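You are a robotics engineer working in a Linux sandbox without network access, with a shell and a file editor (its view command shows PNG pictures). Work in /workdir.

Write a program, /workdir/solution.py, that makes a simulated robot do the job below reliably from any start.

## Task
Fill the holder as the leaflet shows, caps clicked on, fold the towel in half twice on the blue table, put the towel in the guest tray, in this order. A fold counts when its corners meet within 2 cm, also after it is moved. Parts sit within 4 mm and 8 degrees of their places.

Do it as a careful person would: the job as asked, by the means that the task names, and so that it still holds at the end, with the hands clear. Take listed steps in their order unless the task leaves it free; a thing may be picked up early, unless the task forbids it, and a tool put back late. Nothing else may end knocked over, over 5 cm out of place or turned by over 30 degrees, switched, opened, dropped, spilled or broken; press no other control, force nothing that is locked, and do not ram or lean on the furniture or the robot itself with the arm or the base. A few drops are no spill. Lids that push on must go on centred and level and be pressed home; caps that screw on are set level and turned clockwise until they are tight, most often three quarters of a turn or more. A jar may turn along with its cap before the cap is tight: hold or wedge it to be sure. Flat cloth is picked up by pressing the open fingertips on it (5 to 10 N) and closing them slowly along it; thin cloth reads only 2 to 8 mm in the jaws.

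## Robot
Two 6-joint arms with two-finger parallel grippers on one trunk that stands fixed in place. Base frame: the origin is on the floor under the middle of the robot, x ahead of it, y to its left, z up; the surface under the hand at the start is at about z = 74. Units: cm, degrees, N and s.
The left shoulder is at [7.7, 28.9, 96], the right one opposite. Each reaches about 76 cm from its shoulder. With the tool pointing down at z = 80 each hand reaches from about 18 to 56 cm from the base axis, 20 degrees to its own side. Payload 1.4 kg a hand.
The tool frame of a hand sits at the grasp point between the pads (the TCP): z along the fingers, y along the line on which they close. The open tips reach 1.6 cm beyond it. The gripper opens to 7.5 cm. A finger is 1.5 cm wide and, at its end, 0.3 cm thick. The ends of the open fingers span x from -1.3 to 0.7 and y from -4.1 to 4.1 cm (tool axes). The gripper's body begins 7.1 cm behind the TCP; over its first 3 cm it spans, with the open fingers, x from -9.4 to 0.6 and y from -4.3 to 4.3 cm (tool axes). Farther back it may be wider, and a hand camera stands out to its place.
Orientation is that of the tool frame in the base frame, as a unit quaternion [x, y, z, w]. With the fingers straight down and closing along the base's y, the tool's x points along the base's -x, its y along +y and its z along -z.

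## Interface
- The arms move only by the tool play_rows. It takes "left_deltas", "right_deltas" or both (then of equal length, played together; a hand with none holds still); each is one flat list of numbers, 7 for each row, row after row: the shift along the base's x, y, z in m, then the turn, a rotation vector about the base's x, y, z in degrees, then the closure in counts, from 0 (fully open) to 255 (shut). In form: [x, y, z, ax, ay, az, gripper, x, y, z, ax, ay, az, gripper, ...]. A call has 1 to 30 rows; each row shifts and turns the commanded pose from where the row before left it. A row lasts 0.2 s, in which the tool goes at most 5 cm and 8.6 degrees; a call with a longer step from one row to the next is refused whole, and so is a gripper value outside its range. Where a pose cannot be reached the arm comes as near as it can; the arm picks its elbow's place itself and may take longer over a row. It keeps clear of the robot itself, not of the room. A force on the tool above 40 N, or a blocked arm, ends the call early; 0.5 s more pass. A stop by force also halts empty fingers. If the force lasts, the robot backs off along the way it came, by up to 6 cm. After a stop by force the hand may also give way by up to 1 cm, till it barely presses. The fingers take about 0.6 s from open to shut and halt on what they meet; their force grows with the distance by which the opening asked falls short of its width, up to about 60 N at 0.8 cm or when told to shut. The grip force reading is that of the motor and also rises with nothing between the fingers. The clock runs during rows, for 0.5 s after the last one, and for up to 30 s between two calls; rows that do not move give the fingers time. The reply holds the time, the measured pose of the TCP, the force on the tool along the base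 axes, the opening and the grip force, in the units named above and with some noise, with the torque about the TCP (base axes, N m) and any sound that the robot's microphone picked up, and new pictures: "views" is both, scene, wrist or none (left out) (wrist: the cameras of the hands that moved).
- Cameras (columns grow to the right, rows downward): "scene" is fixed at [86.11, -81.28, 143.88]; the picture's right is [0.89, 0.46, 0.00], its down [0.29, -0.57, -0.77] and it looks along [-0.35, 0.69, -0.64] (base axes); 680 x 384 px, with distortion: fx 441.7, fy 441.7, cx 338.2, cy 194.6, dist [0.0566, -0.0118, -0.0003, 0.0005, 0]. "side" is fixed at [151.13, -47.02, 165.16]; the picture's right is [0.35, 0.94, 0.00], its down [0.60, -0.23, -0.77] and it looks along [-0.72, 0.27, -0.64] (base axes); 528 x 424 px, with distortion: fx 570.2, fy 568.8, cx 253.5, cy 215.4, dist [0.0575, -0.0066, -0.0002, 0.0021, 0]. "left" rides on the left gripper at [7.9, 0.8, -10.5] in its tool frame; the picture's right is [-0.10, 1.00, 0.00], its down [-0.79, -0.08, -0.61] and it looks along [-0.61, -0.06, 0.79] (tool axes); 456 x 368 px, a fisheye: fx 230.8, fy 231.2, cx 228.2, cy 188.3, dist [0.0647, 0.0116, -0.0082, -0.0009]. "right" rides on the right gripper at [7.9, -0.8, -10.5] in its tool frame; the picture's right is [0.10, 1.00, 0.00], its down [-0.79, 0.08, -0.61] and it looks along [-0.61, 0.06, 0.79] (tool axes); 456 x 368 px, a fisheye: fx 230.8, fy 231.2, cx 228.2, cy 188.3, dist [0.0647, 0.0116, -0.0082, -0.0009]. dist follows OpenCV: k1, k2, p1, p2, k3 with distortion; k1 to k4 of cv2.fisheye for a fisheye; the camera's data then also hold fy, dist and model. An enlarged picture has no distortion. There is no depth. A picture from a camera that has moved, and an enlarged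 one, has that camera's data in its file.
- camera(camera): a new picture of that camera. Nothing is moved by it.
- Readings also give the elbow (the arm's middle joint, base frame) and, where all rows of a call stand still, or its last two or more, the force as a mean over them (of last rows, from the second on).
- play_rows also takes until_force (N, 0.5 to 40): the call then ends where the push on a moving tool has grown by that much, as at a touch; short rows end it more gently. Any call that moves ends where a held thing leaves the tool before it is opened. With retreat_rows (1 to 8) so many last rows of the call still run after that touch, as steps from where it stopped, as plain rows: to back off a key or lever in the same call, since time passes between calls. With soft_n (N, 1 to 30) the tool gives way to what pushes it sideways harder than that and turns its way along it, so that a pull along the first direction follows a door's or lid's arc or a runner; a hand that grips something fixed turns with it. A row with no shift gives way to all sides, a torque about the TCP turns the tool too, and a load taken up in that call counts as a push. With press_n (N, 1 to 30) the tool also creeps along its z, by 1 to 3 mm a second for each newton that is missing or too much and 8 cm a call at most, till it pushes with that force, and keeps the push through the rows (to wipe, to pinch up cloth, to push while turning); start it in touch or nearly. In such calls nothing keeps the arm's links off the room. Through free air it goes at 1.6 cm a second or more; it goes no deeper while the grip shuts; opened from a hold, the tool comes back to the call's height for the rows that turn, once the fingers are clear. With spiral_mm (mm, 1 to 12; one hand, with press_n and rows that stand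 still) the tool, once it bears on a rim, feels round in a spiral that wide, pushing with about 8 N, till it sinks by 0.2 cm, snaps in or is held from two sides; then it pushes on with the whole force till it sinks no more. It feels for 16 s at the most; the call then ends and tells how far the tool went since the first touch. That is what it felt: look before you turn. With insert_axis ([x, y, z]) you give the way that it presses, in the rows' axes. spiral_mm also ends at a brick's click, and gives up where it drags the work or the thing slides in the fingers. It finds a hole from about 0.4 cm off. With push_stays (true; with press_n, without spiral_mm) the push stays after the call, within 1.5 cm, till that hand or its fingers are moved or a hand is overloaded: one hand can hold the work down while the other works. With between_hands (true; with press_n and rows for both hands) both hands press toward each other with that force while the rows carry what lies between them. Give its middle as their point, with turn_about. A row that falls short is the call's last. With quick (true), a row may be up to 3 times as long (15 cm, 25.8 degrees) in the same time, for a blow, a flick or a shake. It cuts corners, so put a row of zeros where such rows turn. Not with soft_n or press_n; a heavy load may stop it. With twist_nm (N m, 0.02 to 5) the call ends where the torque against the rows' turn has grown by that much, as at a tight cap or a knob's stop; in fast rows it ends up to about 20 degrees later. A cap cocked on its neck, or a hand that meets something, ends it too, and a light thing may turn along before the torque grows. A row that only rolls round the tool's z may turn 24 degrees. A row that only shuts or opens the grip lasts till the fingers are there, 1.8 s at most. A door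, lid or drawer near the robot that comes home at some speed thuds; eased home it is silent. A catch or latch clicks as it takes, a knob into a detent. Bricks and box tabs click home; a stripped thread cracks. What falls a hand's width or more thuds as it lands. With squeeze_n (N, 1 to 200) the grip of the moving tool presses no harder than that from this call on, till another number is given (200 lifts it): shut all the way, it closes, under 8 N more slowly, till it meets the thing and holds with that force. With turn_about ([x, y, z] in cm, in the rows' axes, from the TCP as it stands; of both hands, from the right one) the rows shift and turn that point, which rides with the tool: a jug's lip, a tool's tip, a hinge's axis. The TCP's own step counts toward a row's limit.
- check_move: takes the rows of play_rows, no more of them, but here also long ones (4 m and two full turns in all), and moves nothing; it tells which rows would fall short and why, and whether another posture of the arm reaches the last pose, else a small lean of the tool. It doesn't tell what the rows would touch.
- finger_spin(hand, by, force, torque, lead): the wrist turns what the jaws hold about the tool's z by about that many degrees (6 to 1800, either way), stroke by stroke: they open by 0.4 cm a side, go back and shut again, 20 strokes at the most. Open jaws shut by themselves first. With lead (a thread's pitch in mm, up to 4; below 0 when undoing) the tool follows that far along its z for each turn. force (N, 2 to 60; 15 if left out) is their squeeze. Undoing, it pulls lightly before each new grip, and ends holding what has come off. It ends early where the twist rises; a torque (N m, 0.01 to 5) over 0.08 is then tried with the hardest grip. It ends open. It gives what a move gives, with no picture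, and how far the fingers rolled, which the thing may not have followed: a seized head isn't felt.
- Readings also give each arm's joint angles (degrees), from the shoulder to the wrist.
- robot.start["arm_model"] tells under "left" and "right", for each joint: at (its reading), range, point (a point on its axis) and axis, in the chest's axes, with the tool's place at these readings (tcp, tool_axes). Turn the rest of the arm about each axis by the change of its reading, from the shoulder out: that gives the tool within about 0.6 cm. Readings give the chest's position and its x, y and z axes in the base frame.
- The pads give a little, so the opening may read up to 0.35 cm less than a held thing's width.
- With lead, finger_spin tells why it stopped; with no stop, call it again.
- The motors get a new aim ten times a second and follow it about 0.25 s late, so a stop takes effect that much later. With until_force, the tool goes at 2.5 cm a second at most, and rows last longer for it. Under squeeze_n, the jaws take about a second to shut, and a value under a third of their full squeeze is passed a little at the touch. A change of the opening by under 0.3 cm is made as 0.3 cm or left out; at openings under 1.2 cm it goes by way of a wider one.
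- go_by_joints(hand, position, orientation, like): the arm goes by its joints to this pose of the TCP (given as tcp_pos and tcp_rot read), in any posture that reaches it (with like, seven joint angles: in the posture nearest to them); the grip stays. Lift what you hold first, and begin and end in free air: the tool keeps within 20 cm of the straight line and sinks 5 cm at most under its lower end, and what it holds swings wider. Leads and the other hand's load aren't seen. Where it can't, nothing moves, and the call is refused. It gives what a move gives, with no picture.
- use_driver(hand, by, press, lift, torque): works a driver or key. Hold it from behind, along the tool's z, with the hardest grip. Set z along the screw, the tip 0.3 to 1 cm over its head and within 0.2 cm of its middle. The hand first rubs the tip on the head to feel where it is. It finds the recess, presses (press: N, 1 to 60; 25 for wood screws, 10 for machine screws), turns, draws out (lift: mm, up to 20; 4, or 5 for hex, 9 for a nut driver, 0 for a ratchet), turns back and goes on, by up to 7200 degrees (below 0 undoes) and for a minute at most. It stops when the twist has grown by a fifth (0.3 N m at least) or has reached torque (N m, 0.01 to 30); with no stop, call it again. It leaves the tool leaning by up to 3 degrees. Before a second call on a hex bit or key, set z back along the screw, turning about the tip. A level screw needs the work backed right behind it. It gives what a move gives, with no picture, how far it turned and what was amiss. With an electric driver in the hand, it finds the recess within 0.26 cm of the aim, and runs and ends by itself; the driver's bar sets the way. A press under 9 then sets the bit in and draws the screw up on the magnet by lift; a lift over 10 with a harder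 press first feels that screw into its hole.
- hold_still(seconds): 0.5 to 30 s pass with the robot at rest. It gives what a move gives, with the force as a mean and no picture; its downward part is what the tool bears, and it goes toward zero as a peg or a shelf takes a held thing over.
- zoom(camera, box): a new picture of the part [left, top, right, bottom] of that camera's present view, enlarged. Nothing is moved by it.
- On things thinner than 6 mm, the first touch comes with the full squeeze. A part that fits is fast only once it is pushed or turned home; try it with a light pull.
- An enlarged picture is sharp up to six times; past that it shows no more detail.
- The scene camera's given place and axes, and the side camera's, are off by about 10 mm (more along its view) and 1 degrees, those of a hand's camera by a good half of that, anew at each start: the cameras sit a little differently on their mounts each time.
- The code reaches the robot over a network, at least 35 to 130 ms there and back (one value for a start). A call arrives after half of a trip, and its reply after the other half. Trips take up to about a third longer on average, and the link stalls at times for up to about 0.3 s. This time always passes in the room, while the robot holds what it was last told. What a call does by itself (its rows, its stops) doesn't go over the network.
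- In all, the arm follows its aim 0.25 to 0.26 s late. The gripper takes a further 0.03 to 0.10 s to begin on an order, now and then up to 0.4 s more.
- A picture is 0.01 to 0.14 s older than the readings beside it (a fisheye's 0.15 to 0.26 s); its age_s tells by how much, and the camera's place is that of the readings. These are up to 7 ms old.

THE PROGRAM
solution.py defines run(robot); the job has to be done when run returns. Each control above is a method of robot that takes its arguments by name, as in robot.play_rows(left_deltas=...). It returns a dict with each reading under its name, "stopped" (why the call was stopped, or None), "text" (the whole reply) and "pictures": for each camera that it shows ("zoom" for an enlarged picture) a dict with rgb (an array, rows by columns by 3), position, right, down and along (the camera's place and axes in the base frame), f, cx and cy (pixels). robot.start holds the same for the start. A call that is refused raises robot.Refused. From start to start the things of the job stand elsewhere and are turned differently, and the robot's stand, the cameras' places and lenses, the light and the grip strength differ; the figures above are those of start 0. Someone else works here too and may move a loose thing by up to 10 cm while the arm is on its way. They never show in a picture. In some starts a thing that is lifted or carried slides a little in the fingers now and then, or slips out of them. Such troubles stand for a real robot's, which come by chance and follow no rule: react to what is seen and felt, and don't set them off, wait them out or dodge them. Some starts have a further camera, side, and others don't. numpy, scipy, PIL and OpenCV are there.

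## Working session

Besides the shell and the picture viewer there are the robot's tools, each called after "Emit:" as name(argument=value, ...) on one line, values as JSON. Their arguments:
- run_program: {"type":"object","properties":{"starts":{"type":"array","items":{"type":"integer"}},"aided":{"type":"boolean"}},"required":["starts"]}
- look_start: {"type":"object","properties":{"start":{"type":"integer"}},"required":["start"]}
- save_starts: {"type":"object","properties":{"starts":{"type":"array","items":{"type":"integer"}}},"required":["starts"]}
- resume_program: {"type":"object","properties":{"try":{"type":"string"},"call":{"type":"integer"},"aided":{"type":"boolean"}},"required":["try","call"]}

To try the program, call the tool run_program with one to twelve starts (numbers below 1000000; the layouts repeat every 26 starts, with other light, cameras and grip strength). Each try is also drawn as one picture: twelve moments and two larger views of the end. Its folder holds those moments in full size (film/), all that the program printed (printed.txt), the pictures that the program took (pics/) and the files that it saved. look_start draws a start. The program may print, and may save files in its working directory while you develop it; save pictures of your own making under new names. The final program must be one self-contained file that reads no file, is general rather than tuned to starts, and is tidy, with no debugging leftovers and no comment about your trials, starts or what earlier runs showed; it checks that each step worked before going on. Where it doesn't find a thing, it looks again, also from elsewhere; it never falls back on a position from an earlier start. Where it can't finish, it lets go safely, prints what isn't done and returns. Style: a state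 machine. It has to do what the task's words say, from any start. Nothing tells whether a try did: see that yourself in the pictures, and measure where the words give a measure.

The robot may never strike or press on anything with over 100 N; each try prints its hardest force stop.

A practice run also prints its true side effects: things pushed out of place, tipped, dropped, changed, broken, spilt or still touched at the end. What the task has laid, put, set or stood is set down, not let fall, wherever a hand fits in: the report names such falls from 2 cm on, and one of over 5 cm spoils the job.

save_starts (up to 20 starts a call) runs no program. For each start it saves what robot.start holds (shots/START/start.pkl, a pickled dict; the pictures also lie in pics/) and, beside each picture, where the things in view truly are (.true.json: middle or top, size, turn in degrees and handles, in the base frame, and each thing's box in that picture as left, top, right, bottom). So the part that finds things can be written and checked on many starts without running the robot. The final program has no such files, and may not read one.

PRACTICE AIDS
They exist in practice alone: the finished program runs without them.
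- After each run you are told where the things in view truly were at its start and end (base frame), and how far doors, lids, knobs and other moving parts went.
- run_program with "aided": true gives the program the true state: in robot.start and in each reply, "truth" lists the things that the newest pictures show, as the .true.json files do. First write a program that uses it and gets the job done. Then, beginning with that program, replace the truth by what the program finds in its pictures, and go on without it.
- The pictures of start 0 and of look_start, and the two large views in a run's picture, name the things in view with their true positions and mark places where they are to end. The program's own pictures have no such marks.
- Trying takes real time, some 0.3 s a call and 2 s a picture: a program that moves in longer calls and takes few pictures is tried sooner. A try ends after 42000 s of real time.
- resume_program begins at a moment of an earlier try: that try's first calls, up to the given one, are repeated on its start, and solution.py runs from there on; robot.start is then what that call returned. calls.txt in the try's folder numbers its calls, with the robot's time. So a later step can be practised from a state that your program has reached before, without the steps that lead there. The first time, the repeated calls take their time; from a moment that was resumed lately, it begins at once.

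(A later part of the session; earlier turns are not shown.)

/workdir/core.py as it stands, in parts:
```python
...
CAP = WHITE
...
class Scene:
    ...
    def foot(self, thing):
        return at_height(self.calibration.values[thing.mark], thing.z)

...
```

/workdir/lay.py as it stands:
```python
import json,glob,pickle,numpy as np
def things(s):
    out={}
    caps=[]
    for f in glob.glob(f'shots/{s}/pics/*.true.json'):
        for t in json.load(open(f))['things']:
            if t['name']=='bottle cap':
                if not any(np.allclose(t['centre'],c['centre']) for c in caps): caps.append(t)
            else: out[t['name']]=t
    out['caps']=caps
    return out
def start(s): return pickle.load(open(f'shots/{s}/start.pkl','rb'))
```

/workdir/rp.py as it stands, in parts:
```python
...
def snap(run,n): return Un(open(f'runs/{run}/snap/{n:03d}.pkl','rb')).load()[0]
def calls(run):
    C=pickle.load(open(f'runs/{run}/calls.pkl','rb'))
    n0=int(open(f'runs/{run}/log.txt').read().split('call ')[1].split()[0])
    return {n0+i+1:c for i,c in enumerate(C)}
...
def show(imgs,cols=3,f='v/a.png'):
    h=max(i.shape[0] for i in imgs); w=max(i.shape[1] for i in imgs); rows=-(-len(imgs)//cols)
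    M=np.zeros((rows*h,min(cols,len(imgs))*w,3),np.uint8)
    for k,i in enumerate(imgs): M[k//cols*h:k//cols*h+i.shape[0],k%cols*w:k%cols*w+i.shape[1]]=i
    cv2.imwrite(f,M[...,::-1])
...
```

Emit:
run_program(starts=[400,401,402,403,404,405,408,409], aided=true)

```text
start 400: the program ran to its end; ended at 288 s after 188 calls; force stops 0; side effects: none; picture: runs/141_start400/film.png
truly, at the start (base frame, cm): mini shampoo bottle middle [45.1, 30.0, 77.6], turned 141.0 degrees; mini hair oil bottle middle [50.9, 25.2, 77.6], turned -102.0 degrees; mini body wash bottle middle [31.4, 12.1, 77.6], turned -39.0 degrees; mini lotion bottle middle [30.9, 5.8, 77.6], turned 87.0 degrees; talc shaker middle [38.8, 17.5, 77.3], turned 5.0 degrees; bottle cap middle [46.8, 38.3, 74.8], turned 135.0 degrees; bottle cap middle [45.4, 21.2, 74.8], turned 160.0 degrees; bottle cap middle [54.0, 31.1, 74.8], turned 13.0 degrees; bottle cap middle [26.1, 20.1, 74.8], turned 174.0 degrees; towel middle [45.5, -6.1, 76.2], its own corners [[44.8, 3.4, 74.3], [41.6, -10.1, 74.3], [39.7, -9.8, 77.0], [52.7, 3.5, 74.3]], 22% lying open; blue table top [59.0, -2.0, 74.0], turned -90.0 degrees; tray top [50.7, -39.1, 74.5], turned -67.0 degrees; bottle holder middle [57.5, -2.0, 75.2], turned -90.0 degrees; guest tray middle [50.7, -39.1, 75.4], turned -67.0 degrees; leaflet middle [73.8, 1.8, 87.3], turned -84.0 degrees
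truly, at the end (base frame, cm): mini shampoo bottle middle [45.1, 30.0, 77.6], turned 141.0 degrees; mini hair oil bottle middle [50.9, 25.2, 77.6], turned -102.0 degrees; mini body wash bottle middle [57.3, -1.8, 77.9], turned -140.0 degrees; mini lotion bottle middle [57.6, -7.7, 78.4], turned 33.0 degrees; talc shaker middle [57.5, -13.3, 78.1], turned -47.0 degrees; bottle cap middle [46.8, 38.3, 74.8], turned 135.0 degrees; bottle cap middle [45.4, 21.2, 74.8], turned 160.0 degrees; bottle cap middle [54.0, 31.1, 74.8], turned 13.0 degrees; bottle cap middle [26.1, 20.1, 74.8], turned 174.0 degrees; towel middle [45.5, -6.1, 76.2], its own corners [[44.8, 3.4, 74.3], [41.6, -10.1, 74.3], [39.8, -9.7, 77.1], [52.8, 4.1, 74.3]], 23% lying open; blue table top [59.0, -2.0, 74.0], turned -90.0 degrees; tray top [50.7, -39.1, 74.5], turned -67.0 degrees; guest tray middle [50.7, -39.1, 75.4], turned -67.0 degrees
Setback in put: the left arm stopped: left the tool.
Not done: the shampoo is not in the holder.
Not done: the shampoo has no cap on.
Not done: the hair oil is not in the holder.
Not done: the hair oil has no cap on.
Not done: the body wash is not in the holder.
Not done: the body wash has no cap on.
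Not done: the lotion has no cap on.
Not done: the towel does not lie neatly folded in the tray.

start 401: the program ran to its end; ended at 511 s after 332 calls; force stops 1, the hardest at 148 N; side effects: none; picture: runs/141_start401/film.png
truly, at the start (base frame, cm): mini shampoo bottle middle [47.9, 29.6, 77.6], turned 35.0 degrees; mini hair oil bottle middle [30.9, 48.5, 77.6], turned -173.0 degrees; mini body wash bottle middle [33.0, 16.1, 77.6], turned -88.0 degrees; mini lotion bottle middle [41.9, 19.9, 77.6], turned -124.0 degrees; talc shaker middle [26.8, 23.8, 77.3], turned 107.0 degrees; bottle cap middle [20.0, 22.1, 74.8], turned 82.0 degrees; bottle cap middle [34.2, 7.4, 74.8], turned 52.0 degrees; bottle cap middle [36.5, 33.7, 74.8], turned -138.0 degrees; bottle cap middle [22.1, 8.8, 74.8], turned -66.0 degrees; towel middle [50.9, -0.7, 76.3], its own corners [[44.9, 6.8, 74.3], [49.6, -5.6, 74.3], [50.2, -9.4, 78.6], [51.9, 12.0, 74.5]], 24% lying open; blue table top [60.8, 15.6, 74.0], turned -45.0 degrees; tray top [74.5, -20.1, 74.5], turned -36.0 degrees; bottle holder middle [59.8, 14.5, 75.2], turned -45.0 degrees
truly, at the end (base frame, cm): mini shampoo bottle middle [51.9, 22.3, 78.4], turned 0.0 degrees; mini hair oil bottle middle [55.9, 18.5, 78.4], turned 124.0 degrees; mini body wash bottle middle [59.6, 14.5, 78.4], turned -127.0 degrees; mini lotion bottle middle [63.8, 10.5, 78.4], turned 117.0 degrees; talc shaker middle [67.7, 6.7, 78.1], turned 161.0 degrees; bottle cap middle [41.5, 58.4, 74.8], turned 12.0 degrees; bottle cap middle [29.8, 12.3, 74.8], turned 3.0 degrees; bottle cap middle [59.6, 14.5, 81.9], turned -157.0 degrees; bottle cap middle [63.8, 10.5, 81.9], turned 43.0 degrees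; towel middle [50.9, -0.7, 76.2], its own corners [[45.1, 7.2, 74.3], [49.6, -5.6, 74.3], [50.2, -9.4, 78.5], [51.9, 12.0, 74.5]], 24% lying open; blue table top [60.8, 15.6, 74.0], turned -45.0 degrees; tray top [74.5, -20.1, 74.5], turned -36.0 degrees
Setback in pick: the left arm stopped: left the tool.
Setback in pick: the cap is not as it was seen before.
Setback in pick: the left arm stopped: left the tool.
Setback in put: the left arm stopped: left the tool.
Setback in pick: the left arm stopped: left the tool.
Setback in pick: the cap is not as it was seen before.
Setback in pick: the fingers closed to 0.0 cm on the cap.
Setback in put: the left arm stopped: stopped in row 3 (left hand): the force on the tool passed its limit at 148 N (the readings are from after the stop); the commanded pose is now the measured one.
Setback in put: the cap does not snap onto the hair oil.
Setback in pick: the cap is not as it was seen before.
Not done: the shampoo has no cap on.
Not done: the hair oil has no cap on.
Not done: the towel does not lie neatly folded in the tray.

start 402: the program ran to its end; ended at 322 s after 211 calls; force stops 0; side effects: none; picture: runs/141_start402/film.png
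truly, at the start (base frame, cm): mini shampoo bottle middle [34.0, 12.3, 77.6], turned -83.0 degrees; mini hair oil bottle middle [62.5, 10.0, 77.6], turned -25.0 degrees; mini body wash bottle middle [35.3, 3.7, 77.6], turned -104.0 degrees; mini lotion bottle middle [36.1, 24.2, 77.6], turned 137.0 degrees; talc shaker middle [65.4, 26.3, 77.3], turned -29.0 degrees; bottle cap middle [44.5, 16.1, 74.8], turned -129.0 degrees; bottle cap middle [39.1, 11.9, 74.8], turned -66.0 degrees; bottle cap middle [45.8, 22.8, 74.8], turned -29.0 degrees; bottle cap middle [51.4, 7.2, 74.8], turned 155.0 degrees; towel middle [40.3, -18.8, 76.5], its own corners [[37.4, -9.5, 74.3], [36.5, -22.6, 74.3], [43.6, -33.7, 77.6], [44.5, -9.0, 74.3]], 25% lying open; blue table top [59.0, -12.0, 74.0], turned -90.0 degrees; tray top [55.1, -38.5, 74.5], turned -92.0 degrees; bottle holder middle [57.5, -12.0, 75.2], turned -90.0 degrees; guest tray middle [55.1, -38.5, 75.4], turned -92.0 degrees
truly, at the end (base frame, cm): mini shampoo bottle middle [57.6, -0.7, 78.4], turned -82.0 degrees; mini hair oil bottle middle [57.6, -6.5, 78.4], turned -40.0 degrees; mini body wash bottle middle [57.6, -12.0, 78.4], turned -74.0 degrees; mini lotion bottle middle [57.6, -17.5, 78.4], turned 90.0 degrees; talc shaker middle [71.1, -24.9, 75.6], turned 177.0 degrees; bottle cap middle [44.5, 16.1, 74.8], turned -129.0 degrees; bottle cap middle [39.1, 11.9, 74.8], turned -66.0 degrees; bottle cap middle [45.8, 22.8, 74.8], turned -29.0 degrees; bottle cap middle [51.4, 7.2, 74.8], turned 155.0 degrees; towel middle [40.3, -18.8, 76.5], its own corners [[37.4, -9.5, 74.3], [36.5, -22.6, 74.3], [43.6, -33.7, 77.6], [44.5, -9.0, 74.3]], 25% lying open; blue table top [59.0, -12.0, 74.0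], turned -90.0 degrees; tray top [55.1, -38.5, 74.5], turned -92.0 degrees; guest tray middle [55.1, -38.5, 75.4], turned -92.0 degrees
Setback in pick: the fingers closed to 0.0 cm on the talc.
Setback in put: the right arm stopped: left the tool.
Setback in pick: something holds the right arm back.
Setback in pick: something holds the right arm back.
Setback in pick: something holds the right arm back.
Setback in pick: something holds the right arm back.
Setback in pick: the talc is not as it was seen before.
Setback in choose: there is no way to grip the things that are left.
Setback in choose: there is no way to grip the things that are left.
Setback in choose: there is no way to grip the things that are left.
Not done: the shampoo has no cap on.
Not done: the hair oil has no cap on.
Not done: the body wash has no cap on.
Not done: the lotion has no cap on.
Not done: the talc is not in the holder.
Not done: the towel does not lie neatly folded in the tray.

start 403: the program ran to its end; ended at 656 s after 352 calls; force stops 0; side effects: none; picture: runs/141_start403/film.png
truly, at the start (base frame, cm): mini shampoo bottle middle [29.2, 9.9, 77.6], turned -143.0 degrees; mini hair oil bottle middle [67.8, 36.6, 77.6], turned -171.0 degrees; mini body wash bottle middle [41.6, 23.2, 77.6], turned 97.0 degrees; mini lotion bottle middle [28.3, 2.5, 77.6], turned 175.0 degrees; talc shaker middle [69.7, 23.1, 77.3], turned 28.0 degrees; bottle cap middle [45.6, 40.3, 74.8], turned -46.0 degrees; bottle cap middle [51.0, 15.9, 74.8], turned -170.0 degrees; bottle cap middle [41.7, 15.7, 74.8], turned 22.0 degrees; bottle cap middle [59.0, 36.2, 74.8], turned -175.0 degrees; towel middle [43.6, -4.3, 76.4], its own corners [[44.4, 5.5, 74.3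], [39.3, -7.0, 74.3], [37.1, -9.8, 78.2], [52.0, 4.8, 74.5]], 23% lying open; blue table top [59.0, -2.0, 74.0], turned -90.0 degrees; tray top [44.9, -40.8, 74.5], turned -78.0 degrees; bottle holder middle [57.5, -2.0, 75.2], turned -90.0 degrees; guest tray middle [44.9, -40.8, 75.4], turned -78.0 degrees
truly, at the end (base frame, cm): mini shampoo bottle middle [29.2, 9.9, 77.6], turned -143.0 degrees; mini hair oil bottle middle [67.8, 36.6, 77.6], turned -171.0 degrees; mini body wash bottle middle [56.9, 2.1, 80.0], turned 76.0 degrees; mini lotion bottle middle [57.4, -7.8, 78.4], turned 144.0 degrees; talc shaker middle [57.5, -13.3, 78.1], turned 44.0 degrees; bottle cap middle [45.6, 40.3, 74.8], turned -46.0 degrees; bottle cap middle [51.0, 15.9, 74.8], turned -170.0 degrees; bottle cap middle [41.7, 15.7, 74.8], turned 22.0 degrees; bottle cap middle [59.0, 36.2, 74.8], turned -175.0 degrees; towel middle [43.6, -4.3, 76.4], its own corners [[44.4, 5.5, 74.3], [39.3, -7.0, 74.3], [37.1, -9.8, 78.2], [52.0, 4.8, 74.5]], 23% lying open; blue table top [59.0, -2.0, 74.0], turned -90.0 degrees; tray top [44.9, -40.8, 74.5], turned -78.0 degrees; guest tray middle [44.9, -40.8, 75.4], turned -78.0 degrees
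Setback in pick: the left arm stopped: stopped in row 6 (left hand): the held thing left the tool; the commanded pose is now the measured one.
Setback in put: the left arm stopped: left the tool.
Setback in pick: the body wash is not as it was seen before.
Setback in pick: the body wash is not as it was seen before.
Setback in pick: the body wash is not as it was seen before.
Not done: the shampoo is not in the holder.
Not done: the shampoo has no cap on.
Not done: the hair oil is not in the holder.
Not done: the hair oil has no cap on.
Not done: the body wash is not in the holder.
Not done: the body wash has no cap on.
Not done: the lotion has no cap on.
Not done: the towel does not lie neatly folded in the tray.

start 404: the program ran to its end; ended at 567 s after 341 calls; force stops 0; side effects: none; picture: runs/141_start404/film.png
truly, at the start (base frame, cm): mini shampoo bottle middle [27.7, 39.6, 77.6], turned -158.0 degrees; mini hair oil bottle middle [48.3, 37.6, 77.6], turned -18.0 degrees; mini body wash bottle middle [41.7, 7.4, 77.6], turned -41.0 degrees; mini lotion bottle middle [32.0, 12.6, 77.6], turned -174.0 degrees; talc shaker middle [25.2, 16.3, 77.3], turned -10.0 degrees; bottle cap middle [46.6, 18.0, 74.8], turned 155.0 degrees; bottle cap middle [34.0, 34.0, 74.8], turned 42.0 degrees; bottle cap middle [55.6, 29.2, 74.8], turned -54.0 degrees; bottle cap middle [44.5, 12.4, 74.8], turned 121.0 degrees; towel middle [55.9, -8.3, 76.6], its own corners [[47.1, -3.5, 74.3], [54.9, -13.5, 74.3], [64.2, -21.2, 75.6], [52.9, 2.6, 74.3]], 24% lying open; blue table top [64.3, 12.0, 74.0], turned -45.0 degrees; tray top [74.2, -25.5, 74.5], turned -43.0 degrees; bottle holder middle [63.3, 11.0, 75.2], turned -45.0 degrees
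truly, at the end (base frame, cm): mini shampoo bottle middle [55.4, 19.0, 78.4], turned -30.0 degrees; mini hair oil bottle middle [59.3, 15.1, 78.4], turned 77.0 degrees; mini body wash bottle middle [63.3, 11.0, 78.4], turned -26.0 degrees; mini lotion bottle middle [67.2, 6.8, 78.4], turned -144.0 degrees; talc shaker middle [71.2, 3.1, 78.1], turned 63.0 degrees; bottle cap middle [55.4, 19.0, 81.9], turned 144.0 degrees; bottle cap middle [63.3, 11.0, 81.9], turned 0.0 degrees; bottle cap middle [67.2, 6.8, 81.9], turned -73.0 degrees; bottle cap middle [59.3, 15.1, 81.9], turned 130.0 degrees; towel middle [55.9, -8.3, 76.6], its own corners [[47.1, -3.5, 74.3], [54.9, -13.5, 74.3], [64.2, -21.2, 75.6], [52.9, 2.6, 74.3]], 24% lying open; blue table top [64.3, 12.0, 74.0], turned -45.0 degrees; tray top [74.2, -25.5, 74.5], turned -43.0 degrees
Setback in pick: the left arm stopped: left the tool.
Setback in pick: the left arm stopped: left the tool.
Setback in pick: the left arm stopped: left the tool.
Setback in put: the left arm stopped: left the tool.
Setback in pick: the left arm stopped: stopped in row 5 (left hand): the held thing left the tool; the commanded pose is now the measured one.
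END drops 4 picks 16

start 405: the program ran to its end; ended at 436 s after 307 calls; force stops 0; side effects: none; picture: runs/141_start405/film.png
truly, at the start (base frame, cm): mini shampoo bottle middle [31.3, 43.8, 77.6], turned -105.0 degrees; mini hair oil bottle middle [42.3, 14.3, 77.6], turned 137.0 degrees; mini body wash bottle middle [40.9, 28.9, 77.6], turned -115.0 degrees; mini lotion bottle middle [41.5, 38.5, 77.6], turned 151.0 degrees; talc shaker middle [27.2, 3.1, 77.3], turned -128.0 degrees; bottle cap middle [22.5, 15.8, 74.8], turned -12.0 degrees; bottle cap middle [24.1, 36.1, 74.8], turned 29.0 degrees; bottle cap middle [28.5, 22.2, 74.8], turned 178.0 degrees; bottle cap middle [37.4, 18.2, 74.8], turned -105.0 degrees; towel middle [50.1, -5.7, 76.2], its own corners [[42.2, -0.4, 74.3], [50.7, -11.1, 74.3], [51.4, -14.2, 77.0], [46.1, 6.0, 74.4]], 23% lying open; blue table top [57.3, 12.0, 74.0], turned -45.0 degrees; tray top [72.4, -21.5, 74.5], turned -36.0 degrees; bottle holder middle [56.2, 11.0, 75.2], turned -45.0 degrees; leaflet middle [73.4, 21.3, 87.3], turned -52.0 degrees
truly, at the end (base frame, cm): mini shampoo bottle middle [48.3, 18.9, 78.4], turned -164.0 degrees; mini hair oil bottle middle [52.2, 15.0, 78.4], turned 97.0 degrees; mini body wash bottle middle [56.2, 10.9, 78.4], turned -133.0 degrees; mini lotion bottle middle [60.3, 6.9, 78.4], turned 114.0 degrees; talc shaker middle [64.2, 3.0, 78.1], turned -87.0 degrees; bottle cap middle [48.3, 18.9, 81.9], turned 70.0 degrees; bottle cap middle [52.2, 15.0, 81.9], turned -69.0 degrees; bottle cap middle [56.2, 10.9, 81.9], turned -153.0 degrees; bottle cap middle [60.3, 6.9, 81.9], turned -106.0 degrees; towel middle [50.1, -5.7, 76.2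], its own corners [[42.2, -0.4, 74.3], [50.7, -11.1, 74.3], [51.4, -14.2, 77.0], [46.1, 6.0, 74.4]], 23% lying open; blue table top [57.3, 12.0, 74.0], turned -45.0 degrees; tray top [72.4, -21.5, 74.5], turned -36.0 degrees
Setback in pick: the left arm stopped: left the tool.
Setback in put: the left arm stopped: left the tool.
Setback in pick: the left arm stopped: left the tool.
Setback in pick: the left arm stopped: left the tool.
END drops 4 picks 14

start 408: the program ran to its end; ended at 407 s after 280 calls; force stops 0; side effects: none; picture: runs/141_start408/film.png
truly, at the start (base frame, cm): mini shampoo bottle middle [40.0, 35.9, 77.6], turned -53.0 degrees; mini hair oil bottle middle [18.2, 33.6, 77.6], turned 150.0 degrees; mini body wash bottle middle [32.5, 33.8, 77.6], turned -35.0 degrees; mini lotion bottle middle [32.7, 43.8, 77.6], turned 28.0 degrees; talc shaker middle [23.7, 18.9, 77.3], turned 108.0 degrees; bottle cap middle [54.5, 48.9, 74.8], turned -144.0 degrees; bottle cap middle [35.9, 27.9, 74.8], turned -83.0 degrees; bottle cap middle [43.9, 27.7, 74.8], turned 75.0 degrees; bottle cap middle [29.4, 20.6, 74.8], turned -170.0 degrees; towel middle [34.2, -0.6, 76.3], its own corners [[34.0, 9.2, 74.3], [30.2, -4.1, 74.3], [30.7, -13.4, 77.0], [42.0, 9.0, 74.3]], 22% lying open; blue table top [49.0, 8.0, 74.0], turned -90.0 degrees; tray top [36.7, -27.9, 74.5], turned -117.0 degrees; guest tray middle [36.7, -27.9, 75.4], turned -117.0 degrees; bottle holder middle [47.5, 8.0, 75.2], turned -90.0 degrees; leaflet middle [68.3, 17.6, 87.3], turned -81.0 degrees
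truly, at the end (base frame, cm): mini shampoo bottle middle [47.6, 19.3, 78.4], turned -78.0 degrees; mini hair oil bottle middle [47.5, 13.6, 78.4], turned -122.0 degrees; mini body wash bottle middle [47.5, 8.1, 78.4], turned -135.0 degrees; mini lotion bottle middle [47.4, 2.5, 78.4], turned -3.0 degrees; talc shaker middle [47.5, -3.2, 78.1], turned 55.0 degrees; bottle cap middle [47.6, 19.3, 81.9], turned 180.0 degrees; bottle cap middle [47.4, 2.5, 81.9], turned -113.0 degrees; bottle cap middle [47.5, 8.1, 81.9], turned 51.0 degrees; bottle cap middle [47.5, 13.6, 81.9], turned -155.0 degrees; towel middle [34.2, -0.6, 76.3], its own corners [[34.0, 9.2, 74.3], [30.2, -4.1, 74.3], [30.7, -13.4, 77.0], [42.0, 9.0, 74.3]], 22% lying open; blue table top [49.0, 8.0, 74.0], turned -90.0 degrees; tray top [36.7, -27.9, 74.5], turned -117.0 degrees; guest tray middle [36.7, -27.9, 75.4], turned -117.0 degrees
Setback in put: the left arm stopped: left the tool.
END drops 1 picks 10

start 409: the program ran to its end; ended at 270 s after 164 calls; force stops 0; side effects: none; picture: runs/141_start409/film.png
truly, at the start (base frame, cm): mini shampoo bottle middle [38.2, 21.0, 77.6], turned 176.0 degrees; mini hair oil bottle middle [31.6, 27.9, 77.6], turned 53.0 degrees; mini body wash bottle middle [38.9, 13.9, 77.6], turned 165.0 degrees; mini lotion bottle middle [45.4, 1.2, 77.6], turned 135.0 degrees; talc shaker middle [25.4, 0.7, 77.3], turned -65.0 degrees; bottle cap middle [44.8, 38.9, 74.8], turned -68.0 degrees; bottle cap middle [53.7, 31.5, 74.8], turned -56.0 degrees; bottle cap middle [39.9, 4.5, 74.8], turned -173.0 degrees; bottle cap middle [48.1, 17.1, 74.8], turned 27.0 degrees; towel middle [36.4, -15.7, 76.4], its own corners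 [[36.6, -6.3, 74.3], [31.8, -19.5, 74.3], [31.2, -15.8, 79.2], [45.1, -7.5, 74.3]], 21% lying open; blue table top [54.0, -7.0, 74.0], turned -90.0 degrees; tray top [39.1, -34.6, 74.5], turned -94.0 degrees; bottle holder middle [52.5, -7.0, 75.2], turned -90.0 degrees; guest tray middle [39.1, -34.6, 75.4], turned -94.0 degrees; leaflet middle [73.7, -8.8, 87.3], turned -94.0 degrees
truly, at the end (base frame, cm): mini shampoo bottle middle [52.6, 4.3, 78.4], turned 131.0 degrees; mini hair oil bottle middle [52.5, -1.3, 78.4], turned 32.0 degrees; mini body wash bottle middle [52.5, -7.1, 78.4], turned 138.0 degrees; mini lotion bottle middle [58.4, -12.4, 75.5], turned -173.0 degrees; talc shaker middle [52.4, -18.1, 78.1], turned -109.0 degrees; bottle cap middle [44.8, 38.9, 74.8], turned -68.0 degrees; bottle cap middle [53.7, 31.5, 74.8], turned -56.0 degrees; bottle cap middle [39.9, 4.5, 74.8], turned -173.0 degrees; bottle cap middle [48.1, 17.1, 74.8], turned 27.0 degrees; towel middle [36.3, -15.4, 76.2], its own corners [[36.8, -7.3, 74.3], [31.7, -19.3, 74.3], [30.8, -15.6, 78.7], [45.4, -7.5, 74.3]], 22% lying open; blue table top [54.0, -7.0, 74.0], turned -90.0 degrees; tray top [39.1, -34.6, 74.5], turned -94.0 degrees; guest tray middle [39.1, -34.6, 75.4], turned -94.0 degrees
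Setback in pick: the right arm stopped: left the tool.
Setback in put: the left arm stopped: left the tool.
Setback in choose: there is no way to grip the things that are left.
Setback in choose: there is no way to grip the things that are left.
Setback in choose: there is no way to grip the things that are left.
Setback in choose: there is no way to grip the things that are left.
Setback in choose: there is no way to grip the things that are left.
Setback in choose: there is no way to grip the things that are left.
Setback in choose: there is no way to grip the things that are left.
Setback in choose: there is no way to grip the things that are left.
Not done: the shampoo has no cap on.
Not done: the hair oil has no cap on.
Not done: the body wash has no cap on.
Not done: the lotion is not in the holder.
Not done: the lotion has no cap on.
Not done: the towel does not lie neatly folded in the tray.
```

```bash
cd /workdir && for r in $(grep -l "in p[iu][ct].*held thing left" runs/*/printed.txt | sed 's/\/printed.txt//'); do [ -f $r/log.txt ] && awk -v r=${r#runs/} '/way /{w=$2" "$(NF-2)" "$(NF-1)} /pick_up>grip/{t0=$2} /(pick_up|bring|fit_in|feel_round|seat_bottle|press_cap|set_down).*held thing left/{s=$0; sub(/F\[.*stopped in/,"",s); sub(/\(.*/,"",s); print r,w,t0,s}' $r/log.txt; done | tr -s ' ' | cut -c1-140; echo; grep -h DROP runs/141*/log.txt | tr -s ' ' | tr '\n' ';'
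```

```text
056_start52 body 3.25 74.8 t122 78 t125 pick_up>rise>line 6 l [39.29 27.42 89.06] row 6 
056_start52 body 3.22 74.8 t234 152 t239 bring>travel>pass_through 13 r [47.72 21.22 91.67] row 7 
056_start70 body 7.8 74.8 t120 83 t124 bring>travel>pass_through 16 l [36.27 31.13 89.36] row 4 
056_start76 cap -1.82 81. t233 164 t235 pick_up>rise>line 6 l [39.14 37. 86.15] row 6 
057_start87 cap 9.04 81. t271 197 t276 bring>travel>pass_through 10 l [62.22 13.72 87.02] row 9 
057_start91 lotion -7. 74.8 t58 35 t60 pick_up>rise>line 6 r [27.35 2.55 88.41] row 6 
058_start107 lotion -12.45 74.8 t98 56 t101 pick_up>rise>line 6 l [62.17 14.12 89.34] row 6 
060_start130 cap 7.74 81. t363 239 t365 pick_up>rise>line 6 r [21. 11.28 86.16] row 6 
060_start130 cap 7.74 81. t442 274 t447 bring>travel>pass_through 27 l [41.48 22.48 86.05] row 10 
060_start137 lotion 21.04 74.8 t81 52 t84 pick_up>rise>line 6 l [43.31 42.58 88.42] row 6 
060_start137 lotion 21.06 74.8 t97 64 t99 pick_up>rise>line 6 l [42.86 42.7 87.28] row 5 
062_start156 cap 11.42 81. t329 217 t334 bring>travel>pass_through 24 l [26.94 7.27 86.72] row 7 
064_start170 lotion 6.85 74.8 t88 63 t92 bring>travel>pass_through 13 l [57.85 7.84 92.82] row 9 
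064_start170 hair 14.8 74.8 t206 145 t209 bring>travel>pass_through 8 l [48.36 37.15 87.98] row 1 
064_start170 cap 10.97 81. t307 223 t311 bring>travel>pass_through 14 l [51.26 26. 89.69] row 7 
079_start196 shampoo 18.61 74.8 t156 118 t158 pick_up>rise>line 6 l [27.04 38.9 88.08] row 6 
079_start196 cap 10.55 81. t231 175 t236 bring>travel>pass_through 14 l [58.55 19.43 89.27] row 10 
080_start217 talc -7.88 74.8 t85 62 t87 pick_up>rise>line 6 l [66.4 39.82 87.31] row 6 
080_start232 lotion -7.6 74.8 t96 61 t98 pick_up>rise>line 6 r [23.57 18.96 89.65] row 6 
080_start232 shampoo 9.15 74.8 t361 243 t366 bring>travel>pass_through 14 l [43.55 19.39 89.91] row 8 
080_start241 body 25.29 74.8 t99 75 t101 pick_up>rise>line 6 l [30.12 24.46 87.91] row 6 
093_start256 shampoo 8.89 74.8 t197 134 t199 bring>travel>pass_through 14 l [41.98 25.95 88.16] row 1 
114_start286 lotion -0.13 74.8 t90 62 t96 bring>travel>pass_through 13 r [62.46 0.97 92.57] row 11 
114_start294 shampoo -6.19 74.8 t180 128 t184 bring>travel>pass_through 9 l [67.28 9.68 89.39] row 5 
114_start294 shampoo [42. 15. t199 142 t206 bring>travel>pass_through 26 l [44.2 16.12 88.55] row 21 

 DROP body wash [55.09 -0.84 85.87]; DROP lotion [41.62 19.75 83.94]; DROP cap [33.69 7.62 84.1 ]; DROP cap [28.31 19.26 84.82]; DROP cap [33.78 7.51 84.22]; DROP talc [ 57.3 -23.4 84.03]; DROP body wash [57.47 -2.08 84.22]; DROP hair oil [47.99 37.67 83.85]; DROP shampoo [27.46 39.54 84.02]; DROP hair oil [46.04 37.46 84.74]; DROP hair oil [35.75 25.24 85.94]; DROP shampoo [30.31 43.48 83.05]; DROP cap [27.36 35.61 85.92]; DROP cap [21.84 15.44 82.98]; DROP cap [18.93 17.71 84.35]; DROP lotion [41.3 36.79 85.5 ]; DROP lotion [45.95 0.98 83.61]; DROP lotion [ 52.72 -12.29 83.89];
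```

```bash
cd /workdir && grep -n "== [cp]\|way \|TROUBLE\|check_load\|DROP\|148" runs/141_start401/log.txt | grep -v "== choose\|== p" | tail -42 | tr -s ' ' | cut -c1-170
```

```text
194: check_load [1.17 0. 4.06] foot [55.65 18.97 84.55] [('r oil bottle', [55.9, 18.9, 88.3], 0)]
207: way shampoo left slant 10.0 [-0.09 0. ] [-39.27 0. ] cost 7.2 final True at [47.64 29.93 74. ] to [51.56 22.56 74.8 ]
218:148 t216 rise>line>_play2 6 l [47.73 29.84 87.69] F[-0.2 0. -1. ] gap 2.99/31.0 
220: check_load [0.46 0. 3.82] foot [47.35 29.93 83.52] [('ampoo bottle', [47.7, 29.7, 87.1], 1)]
224: check_load [0.46 0. 3.82] foot [51.66 22.94 84.36] [('ampoo bottle', [51.9, 22.9, 88.0], 1)]
240: way cap left slant 38.0 [7.49 0. ] [-18.64 0. ] cost 8.3 final True at [36.19 33.97 74. ] to [63.39 10.64 81. ]
247: TROUBLE the cap is not as it was seen before
251: way cap left slant 38.0 [-38.97 0. ] [-18.6 0. ] cost 8.3 final True at [33.83 7.49 74. ] to [63.42 10.68 81. ]
264: DROP cap [33.69 7.62 84.1 ]
265: TROUBLE the left arm stopped: left the tool
268: way cap left slant 50.0 [-128.41 0. ] [-18.58 0. ] cost 11.3 final True at [21.64 8.93 74. ] to [63.42 10.69 81. ]
281: check_load [1.14 0. 1.75] foot [21.49 8.99 83.8 ] [('bottle cap', [21.9, 8.8, 84.6], 1)]
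285: check_load [1.14 0. 1.75] foot [63.23 10.42 84.65] [('bottle cap', [63.7, 10.2, 85.6], 0)]
300: way cap left slant -22.0 [-14.7 0. ] [-23.96 0. ] cost 15.8 final False at [19.55 22.27 74. ] to [33. 18. 74.]
313: check_load [-0.5 0. 2.09] foot [19.52 22.35 84.05] [('bottle cap', [19.9, 22.2, 84.9], 0)]
317: DROP cap [28.31 19.26 84.82]
318: TROUBLE the left arm stopped: left the tool
321: way cap left slant 30.0 [7.37 0. ] [-16.09 0. ] cost 7.9 final True at [44.14 34.93 74. ] to [59.52 14.57 81. ]
334: check_load [0.52 0. 1.86] foot [44.13 34.97 83.64] [('bottle cap', [44.5, 34.7, 84.6], 0)]
338: check_load [0.52 0. 1.86] foot [59.95 14.72 84.79] [('bottle cap', [60.1, 14.6, 85.6], 1)]
359: way cap left slant 20.0 [-39.02 0. ] [-12.95 0. ] cost 7.0 final True at [33.75 7.52 74. ] to [55.85 18.54 81. ]
372: DROP cap [33.78 7.51 84.22]
373: TROUBLE the left arm stopped: left the tool
386: way cap left slant 135.0 [ 33.81 180. ] [74.74 90. ] cost 22.7 final False at [29.05 18.66 74. ] to [27. 42. 74.]
400: check_load [-0.38 0. 1.3 ] foot [29.05 18.65 84.14] [('bottle cap', [29.2, 18.3, 83.2], 180)]
404: check_load [-0.38 0. 1.3 ] foot [26.63 41.05 84.47] [('bottle cap', [27.3, 41.8, 84.2], 91)]
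412: way cap left slant 54.5 [74.74 90. ] [-12.93 0. ] cost 10.0 final True at [27.08 42.06 74. ] to [55.84 18.56 81. ]
419: TROUBLE the cap is not as it was seen before
423: way cap right slant 135.0 [-46.34 180. ] [66.37 90. ] cost 22.9 final False at [30.59 10.37 74. ] to [27. 18. 74.]
437: TROUBLE the fingers closed to 0.0 cm on the cap
441: way cap left slant 20.0 [60.15 0. ] [-27.94 0. ] cost 7.3 final True at [28.2 42.89 74. ] to [55.83 18.56 81. ]
456: check_load [ 0.59 -0. 2.68] foot [27.98 42.11 83.46] [('bottle cap', [27.8, 41.0, 85.4], 90)]
460: check_load [ 0.59 -0. 2.68] foot [55.99 18.73 84.55] [('bottle cap', [55.2, 19.2, 86.5], 90)]
474:306 t476 press_cap>push>_play2 23 l [49.06 19.92 78.14] F[ 0.2 -0.7 0.8] gap 2.35/42.0 stopped in row 3 (left hand): the force on the tool passed its limit at 148
475: TROUBLE the left arm stopped: stopped in row 3 (left hand): the force on the tool passed its limit at 148 N (the readings are from after the stop); the commanded pos
480: check_load [ 0.59 -0. 2.68] foot [47.29 20.58 83.21] [('bottle cap', [47.3, 20.8, 85.4], 74)]
484: check_load [ 0.59 -0. 2.68] foot [55.56 18.65 84.51] [('bottle cap', [54.9, 19.0, 86.6], 56)]
494: TROUBLE the cap does not snap onto the hair oil
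499: check_load [ 0.59 -0. 2.68] foot [55.47 19.1 83.62] [('bottle cap', [54.7, 19.5, 85.7], 57)]
503: check_load [ 0.45 -0. 2.28] foot [39.29 56.98 84.82] [('bottle cap', [38.8, 56.1, 86.3], 56)]
511: way cap left slant 20.0 [39.23 0. ] [-12.73 0. ] cost 6.9 final True at [39.05 56.98 74. ] to [55.65 18.78 81. ]
518: TROUBLE the cap is not as it was seen before
```

```bash
cd /workdir && ./lw 141_start401 296 308 150 | grep -v "camera"; ls runs/141_start401/my | awk -F_ '$1>=262 && $1<=296' | tr '\n' ' '; python - <<'EOF'
from rp import *
run='141_start401'
for f in sorted(glob.glob(f'runs/{run}/snap/*.pkl')):
    n=int(f[-7:-4])
    if 236<n<300: j=snap(run,n); print(n,[(j.scene.foot(t)[:2].round(1).tolist(),int(t.attitude),t.votes,round(t.support,1)) for t in j.scene.things if t.kind==CAP])
EOF
```

```text
297 t465 fit_in>approach>_play2 5  l [55.6  18.3  85.98] F[-3.1  0.9 -0.6] gap 2.38/42.5 
298 t467 feel_round>line>_play2 7  l [55.58 18.44 84.4 ] F[0.5 0.2 1.6] gap 2.38/41.8 
299 t468 fit_in>line>_play2 1  l [55.69 18.48 84.43] F[-1.6  0.3 -0.9] gap 2.38/41.8 
300 t470 press_cap>push>_play2 6  l [55.54 18.39 84.18] F[ 2.5  0.1 11.7] gap 2.38/42.0 
301 t471 press_cap>push>_play2 3  l [55.42 18.52 84.01] F[ 1.   0.  13.4] gap 2.35/41.6 
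302 t472 press_cap>push>_play2 3  l [55.27 18.47 83.78] F[ 0.1 -0.8 18.3] gap 2.35/41.4 
303 t473 press_cap>push>_play2 3  l [55.01 18.49 83.49] F[ 1.1 -0.4 22.3] gap 2.35/41.2 
304 t474 press_cap>push>_play2 3  l [54.73 18.4  82.91] F[ 1.  -0.7 25.8] gap 2.35/41.4 
305 t476 press_cap>push>_play2 3  l [53.55 18.8  82.7 ] F[ 2.  -0.5 32. ] gap 2.38/41.8 
306 t476 press_cap>push>_play2 23  l [49.06 19.92 78.14] F[ 0.2 -0.7  0.8] gap 2.35/42.0 stopped in row 3 (left hand): the force on the tool passed it
   TROUBLE the left arm stopped: stopped in row 3 (left hand): the force on the tool passed its limit at 148 N (the readings are from after the stop);
== recover call 306 real 624
307 t478 rise>line>_play2 5  l [48.17 20.24 86.07] F[-0.5 -1.1 -0.6] gap 2.35/41.7 
== replan call 307 real 627
      check_load [ 0.59 -0.    2.68] foot [47.29 20.58 83.21] [('bottle cap', [47.3, 20.8, 85.4], 74)]
== put call 308 real 628
265_left.png 267_left.png 269_left.png 273_right.png 275_right.png 277_right.png 285_left.png 287_left.png 289_left.png 292_left.png 294_left.png 296_left.png 244 []
246 [([29.0, 18.6], 0, 0, 0.6)]
248 [([29.1, 18.7], 180, 1, 1.4), ([30.6, 10.3], 0, 0, 0.6)]
258 [([30.6, 10.4], 180, 2, 3.8)]
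265 [([30.6, 10.4], 180, 2, 3.8), ([27.1, 42.1], 90, 1, 1.3)]
269 [([30.6, 10.4], 180, 2, 3.8)]
270 [([30.6, 10.4], 180, 2, 3.8)]
280 [([28.2, 42.9], 0, 0, 2.1)]
281 [([28.2, 42.9], 0, 0, 2.1)]
292 []
```

```bash
cd /workdir && python - <<'EOF'
from rp import *
import re
ims=[]
for s in (400,402,403,409):
    run='141_start%d'%s; n=0
    for l in open(f'runs/{run}/log.txt'):
        if l[0].isdigit(): n=int(l.split()[0])
        if 'DROP' in l: last=n
    F=[f for f in sorted(glob.glob(f'runs/{run}/my/*.png')) if int(f.split('/')[-1][:3])>last]
    for f in [F[0],F[1],F[3],F[-2]]:
        i=cv2.imread(f)[:260,40:420,::-1].copy(); cv2.putText(i,'%d %s'%(s,f.split('/')[-1][:-4]),(3,16),0,.55,(255,255,0),2); ims.append(cv2.resize(i,None,fx=.85,fy=.85,interpolation=cv2.INTER_AREA))
show(ims,4)
EOF
cat src/c_calibration.py | sed -n 1,172p | grep -v "^$" | head -150
```

```text
# ---------------------------------------------------------------------------------------------
# Calibration: the errors of arms and cameras and the places of things, fitted to all pictures
# ---------------------------------------------------------------------------------------------
FINGERTIPS = np.array([[0.35, -4.04, 1.65], [0.35, 4.04, 1.65]])
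class Calibration:
    """A bundle adjustment over the unknowns of each arm, each fixed camera and each landmark."""
    JOINTS, SAG, BASE, MOUNT, DRIFT = slice(0, 6), slice(6, 8), slice(8, 14), slice(14, 20), slice(20, 26)
    ARM_SIGMA = ([1.5, 1.5, 1.5, 3.5, 3.5, 3.5] + [0.04, 0.3] + [1.2, 1.2, 1.2, 0.6, 0.6, 0.01]
                 + [0.5, 0.5, 1.2] + [0.6] * 3 + [0.05] * 3 + [0.15] * 3)
    ARM_MEAN = [0] * 6 + [0.06, 0.35] + [0, 0, 0, 0, -0.5, 0] + [0] * 12
    SAG_OF_JOINT = np.array([[0, 1, 1, 0, 0, 0], [0, 0, 0, 1, 1, 0]], float)
    def __init__(self):
        self.values, self.means, self.sigmas = np.zeros(0), np.zeros(0), np.zeros(0)
        self.covariance = np.zeros((0, 0))
        self.linkages = {hand: Linkage(hand) for hand in HANDS}
        self.blocks = {hand: self.add_unknowns(self.ARM_MEAN, self.ARM_SIGMA) for hand in HANDS}
        self.shots = {}
        self.bearings = []
        self.lights = {hand: [] for hand in HANDS}
        self.mounts, self.tips = {}, {}
    def add_unknowns(self, means, sigmas):
        old = len(self.values)
        self.values, self.means = np.r_[self.values, means], np.r_[self.means, means]
        self.sigmas = np.r_[self.sigmas, sigmas]
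        covariance = np.diag(self.sigmas ** 2)
        covariance[:old, :old] = self.covariance
        self.covariance = covariance
        return np.arange(old, len(self.values))
    def add_landmark(self, x, y, yaw=0.0, sigma=30.0, yaw_sigma=30.0):
        return self.add_unknowns([x, y, yaw], [sigma, sigma, yaw_sigma])
    def landmark(self, mark, z=TABLE_Z):
        return flat_pose(*self.values[mark], z)
    def add_shot(self, camera, view, angles=None):
        """Notes a picture; sightings that follow belong to it."""
        if camera not in self.blocks:
            self.blocks[camera] = self.add_unknowns([0] * 6, [1.0, 1.0, 1.5, 1.0, 1.0, 1.0])
        if camera in HANDS:
            linkage = self.linkages[camera]
            shot = (inverse(linkage.tool(angles)) @ view.given, angles, linkage.torques(angles))
            self.values[self.blocks[camera][self.DRIFT]] = 0
        else:
            shot = (view.given,)
        self.shots.setdefault(camera, []).append(shot)
        view.camera, view.shot = camera, len(self.shots[camera]) - 1
        self.aim(view)
    def aim(self, view):
        view.pose = self.cameras(view.camera)[0][view.shot]
    def add_fingertips(self, view, tool):
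        """The open fingertips show where the camera truly sits on the hand."""
        lights = self.lights[view.camera]
        if len(lights) < 12:
            lights.append(view.image.max(-1) / view.blue[2])
            guesses = view.project(carry(view.pose @ inverse(view.given) @ tool, FINGERTIPS))
            pixels = [fingertip(lights, guess) for guess in guesses]
            found = len(lights) > 2 and all(pixel is not None for pixel in pixels)
            if found and all(np.ptp(pixels - guesses, axis=0) < (28, 6)):
                self.mounts[view.camera], self.tips[view.camera] = inverse(tool) @ view.given, view.bearing(pixels)
    def add_bearing(self, view, mark, offset, point, spread):
        """Notes that a point of a landmark was seen toward this point, as sharply as the spread says."""
        pixel = view.project(point)
        bearing = view.bearing(pixel)
        per_pixel = np.linalg.pinv((view.bearing(pixel + np.eye(2) * 0.5) - bearing).T * 2)
        noise = np.linalg.inv(spread + 1e-3 * np.eye(2)) * 1.5 + np.eye(2) * (0.25 ** 2 + (0.03 * view.scale(point)) ** 2)
        weight = np.linalg.inv(np.linalg.cholesky(noise)) @ per_pixel @ (np.eye(3) - np.outer(bearing, bearing))
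        self.bearings.append((view.camera, view.shot, mark, np.asarray(offset, float), weight))
    def base_error(self, hand):
        base = shift(self.linkages[hand].base)
        return base @ twist(self.values[self.blocks[hand][self.BASE]]) @ inverse(base)
    def joint_errors(self, hand, torques):
        values = self.values[self.blocks[hand]]
        return values[self.JOINTS] + values[self.SAG] @ self.SAG_OF_JOINT * torques
    def true_links(self, hand, angles):
        linkage = self.linkages[hand]
        return self.base_error(hand) @ linkage.links(angles + self.joint_errors(hand, linkage.torques(angles)))
    def angles_for(self, hand, pose):
        """The joint readings at which the tool truly has this pose, and the slack that they leave."""
        linkage = self.linkages[hand]
        true, stretch = linkage.solve(inverse(self.base_error(hand)) @ pose)
        angles = true - self.joint_errors(hand, linkage.torques(true))
        return angles, np.minimum(np.minimum(linkage.slack(angles), linkage.slack(true) + 2), 3 * stretch)
    def cameras(self, camera):
        """Poses of all shots of a camera, and their motion (shift, spin) for each of its unknowns."""
        values = self.values[self.blocks[camera]]
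        columns = [np.array(column) for column in zip(*self.shots[camera])]
        def hinges(axes, points):
            return np.radians(np.concatenate([np.cross(points, axes), axes + 0 * points], -1))
        def free(poses):
            axes = np.swapaxes(poses[..., :3, :3], -1, -2)
            return np.concatenate([np.concatenate([axes, 0 * axes], -1), hinges(axes, place(poses)[..., None, :])], -2)
        if camera not in HANDS:
            poses = columns[0] @ twist(values)
            return poses, free(poses)
        mounts, angles, torques = columns
        linkage = self.linkages[camera]
        links = self.base_error(camera) @ linkage.links(angles + self.joint_errors(camera, torques))
        poses = links[:, 6] @ mounts @ twist(values[self.MOUNT])
        poses[-1] = poses[-1] @ twist(values[self.DRIFT])
        joints = hinges(linkage.joint_axes(links), place(links)[:, :6])
        base = np.broadcast_to(free(shift(linkage.base + values[self.BASE][:3])), joints.shape)
        newest = (np.arange(len(poses)) == len(poses) - 1)[:, None, None]
        sag = self.SAG_OF_JOINT @ (joints * torques[..., None])
        return poses, np.concatenate([joints, sag, base, free(poses), free(poses) * newest], 1)
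    def sight_lines(self, camera, shots, marks, offsets):
        """Points as seen from the camera (base axes), their slopes for all unknowns, and its poses."""
        poses, motions = (array[shots] for array in self.cameras(camera))
        x, y, yaw = self.values[marks].T
        arms = (turn(2, yaw)[:, :3, :3] @ offsets[..., None])[..., 0]
        points = arms + np.c_[x, y, 0 * x]
        slopes, rows = np.zeros((len(points), 3, len(self.values))), np.arange(len(points))
        moved = motions[..., :3] + np.cross(motions[..., 3:], points[:, None])
        slopes[:, :, self.blocks[camera]] = -np.swapaxes(moved, 1, 2)
        slopes[rows, 0, marks[:, 0]] = slopes[rows, 1, marks[:, 1]] = 1
        slopes[rows, :, marks[:, 2]] = np.radians(np.cross(UP, arms))
        return points - place(poses), slopes, poses
    def doubt(self, view, mark, offset):
        """Covariance of a landmark's point across the line of sight of this picture."""
        lines, slopes, _ = self.sight_lines(view.camera, [view.shot], mark[None], np.array([offset], float))
        across = np.eye(3) - np.outer(unit(lines[0]), unit(lines[0]))
        return across @ slopes[0] @ self.covariance @ slopes[0].T @ across
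    def tip_misses(self, hand, mount):
        local = carry(inverse(self.mounts[hand] @ twist(mount)), FINGERTIPS)
        return (unit(local) - self.tips[hand]).ravel() / 0.002
    def solve(self, rounds=2):
        for remaining in range(rounds, 0, -1):
            normal, pull = np.diag(self.sigmas ** -2), (self.means - self.values) / self.sigmas ** 2
            for camera in self.shots:
                seen = [bearing[1:] for bearing in self.bearings if bearing[0] == camera]
                if not seen:
                    continue
                shots, marks, offsets, weights = (np.array(column) for column in zip(*seen))
                lines, slopes, poses = self.sight_lines(camera, shots, marks, offsets)
                weights = weights @ np.swapaxes(poses[:, :3, :3], 1, 2) / norm(lines)[:, None, None]
                misses = (weights @ lines[..., None])[..., 0]
                trust = (1 + (norm(misses) / (2.5 * 3 ** max(remaining - 2, 0))) ** 2) ** -0.5
                slopes = (weights @ slopes * trust[:, None, None]).reshape(-1, len(self.values))
                normal += slopes.T @ slopes
                pull -= slopes.T @ (misses * trust[:, None]).ravel()
            for hand in self.mounts:
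                block = self.blocks[hand][self.MOUNT]
                misses = self.tip_misses(hand, self.values[block])
                slopes = np.array([self.tip_misses(hand, self.values[block] + nudge) - misses
                                   for nudge in np.eye(6) * 1e-3]).T / 1e-3
                normal[np.ix_(block, block)] += slopes.T @ slopes
                pull[block] -= slopes.T @ misses
            self.covariance = np.linalg.inv(normal)
            self.values = self.values + self.covariance @ pull
```

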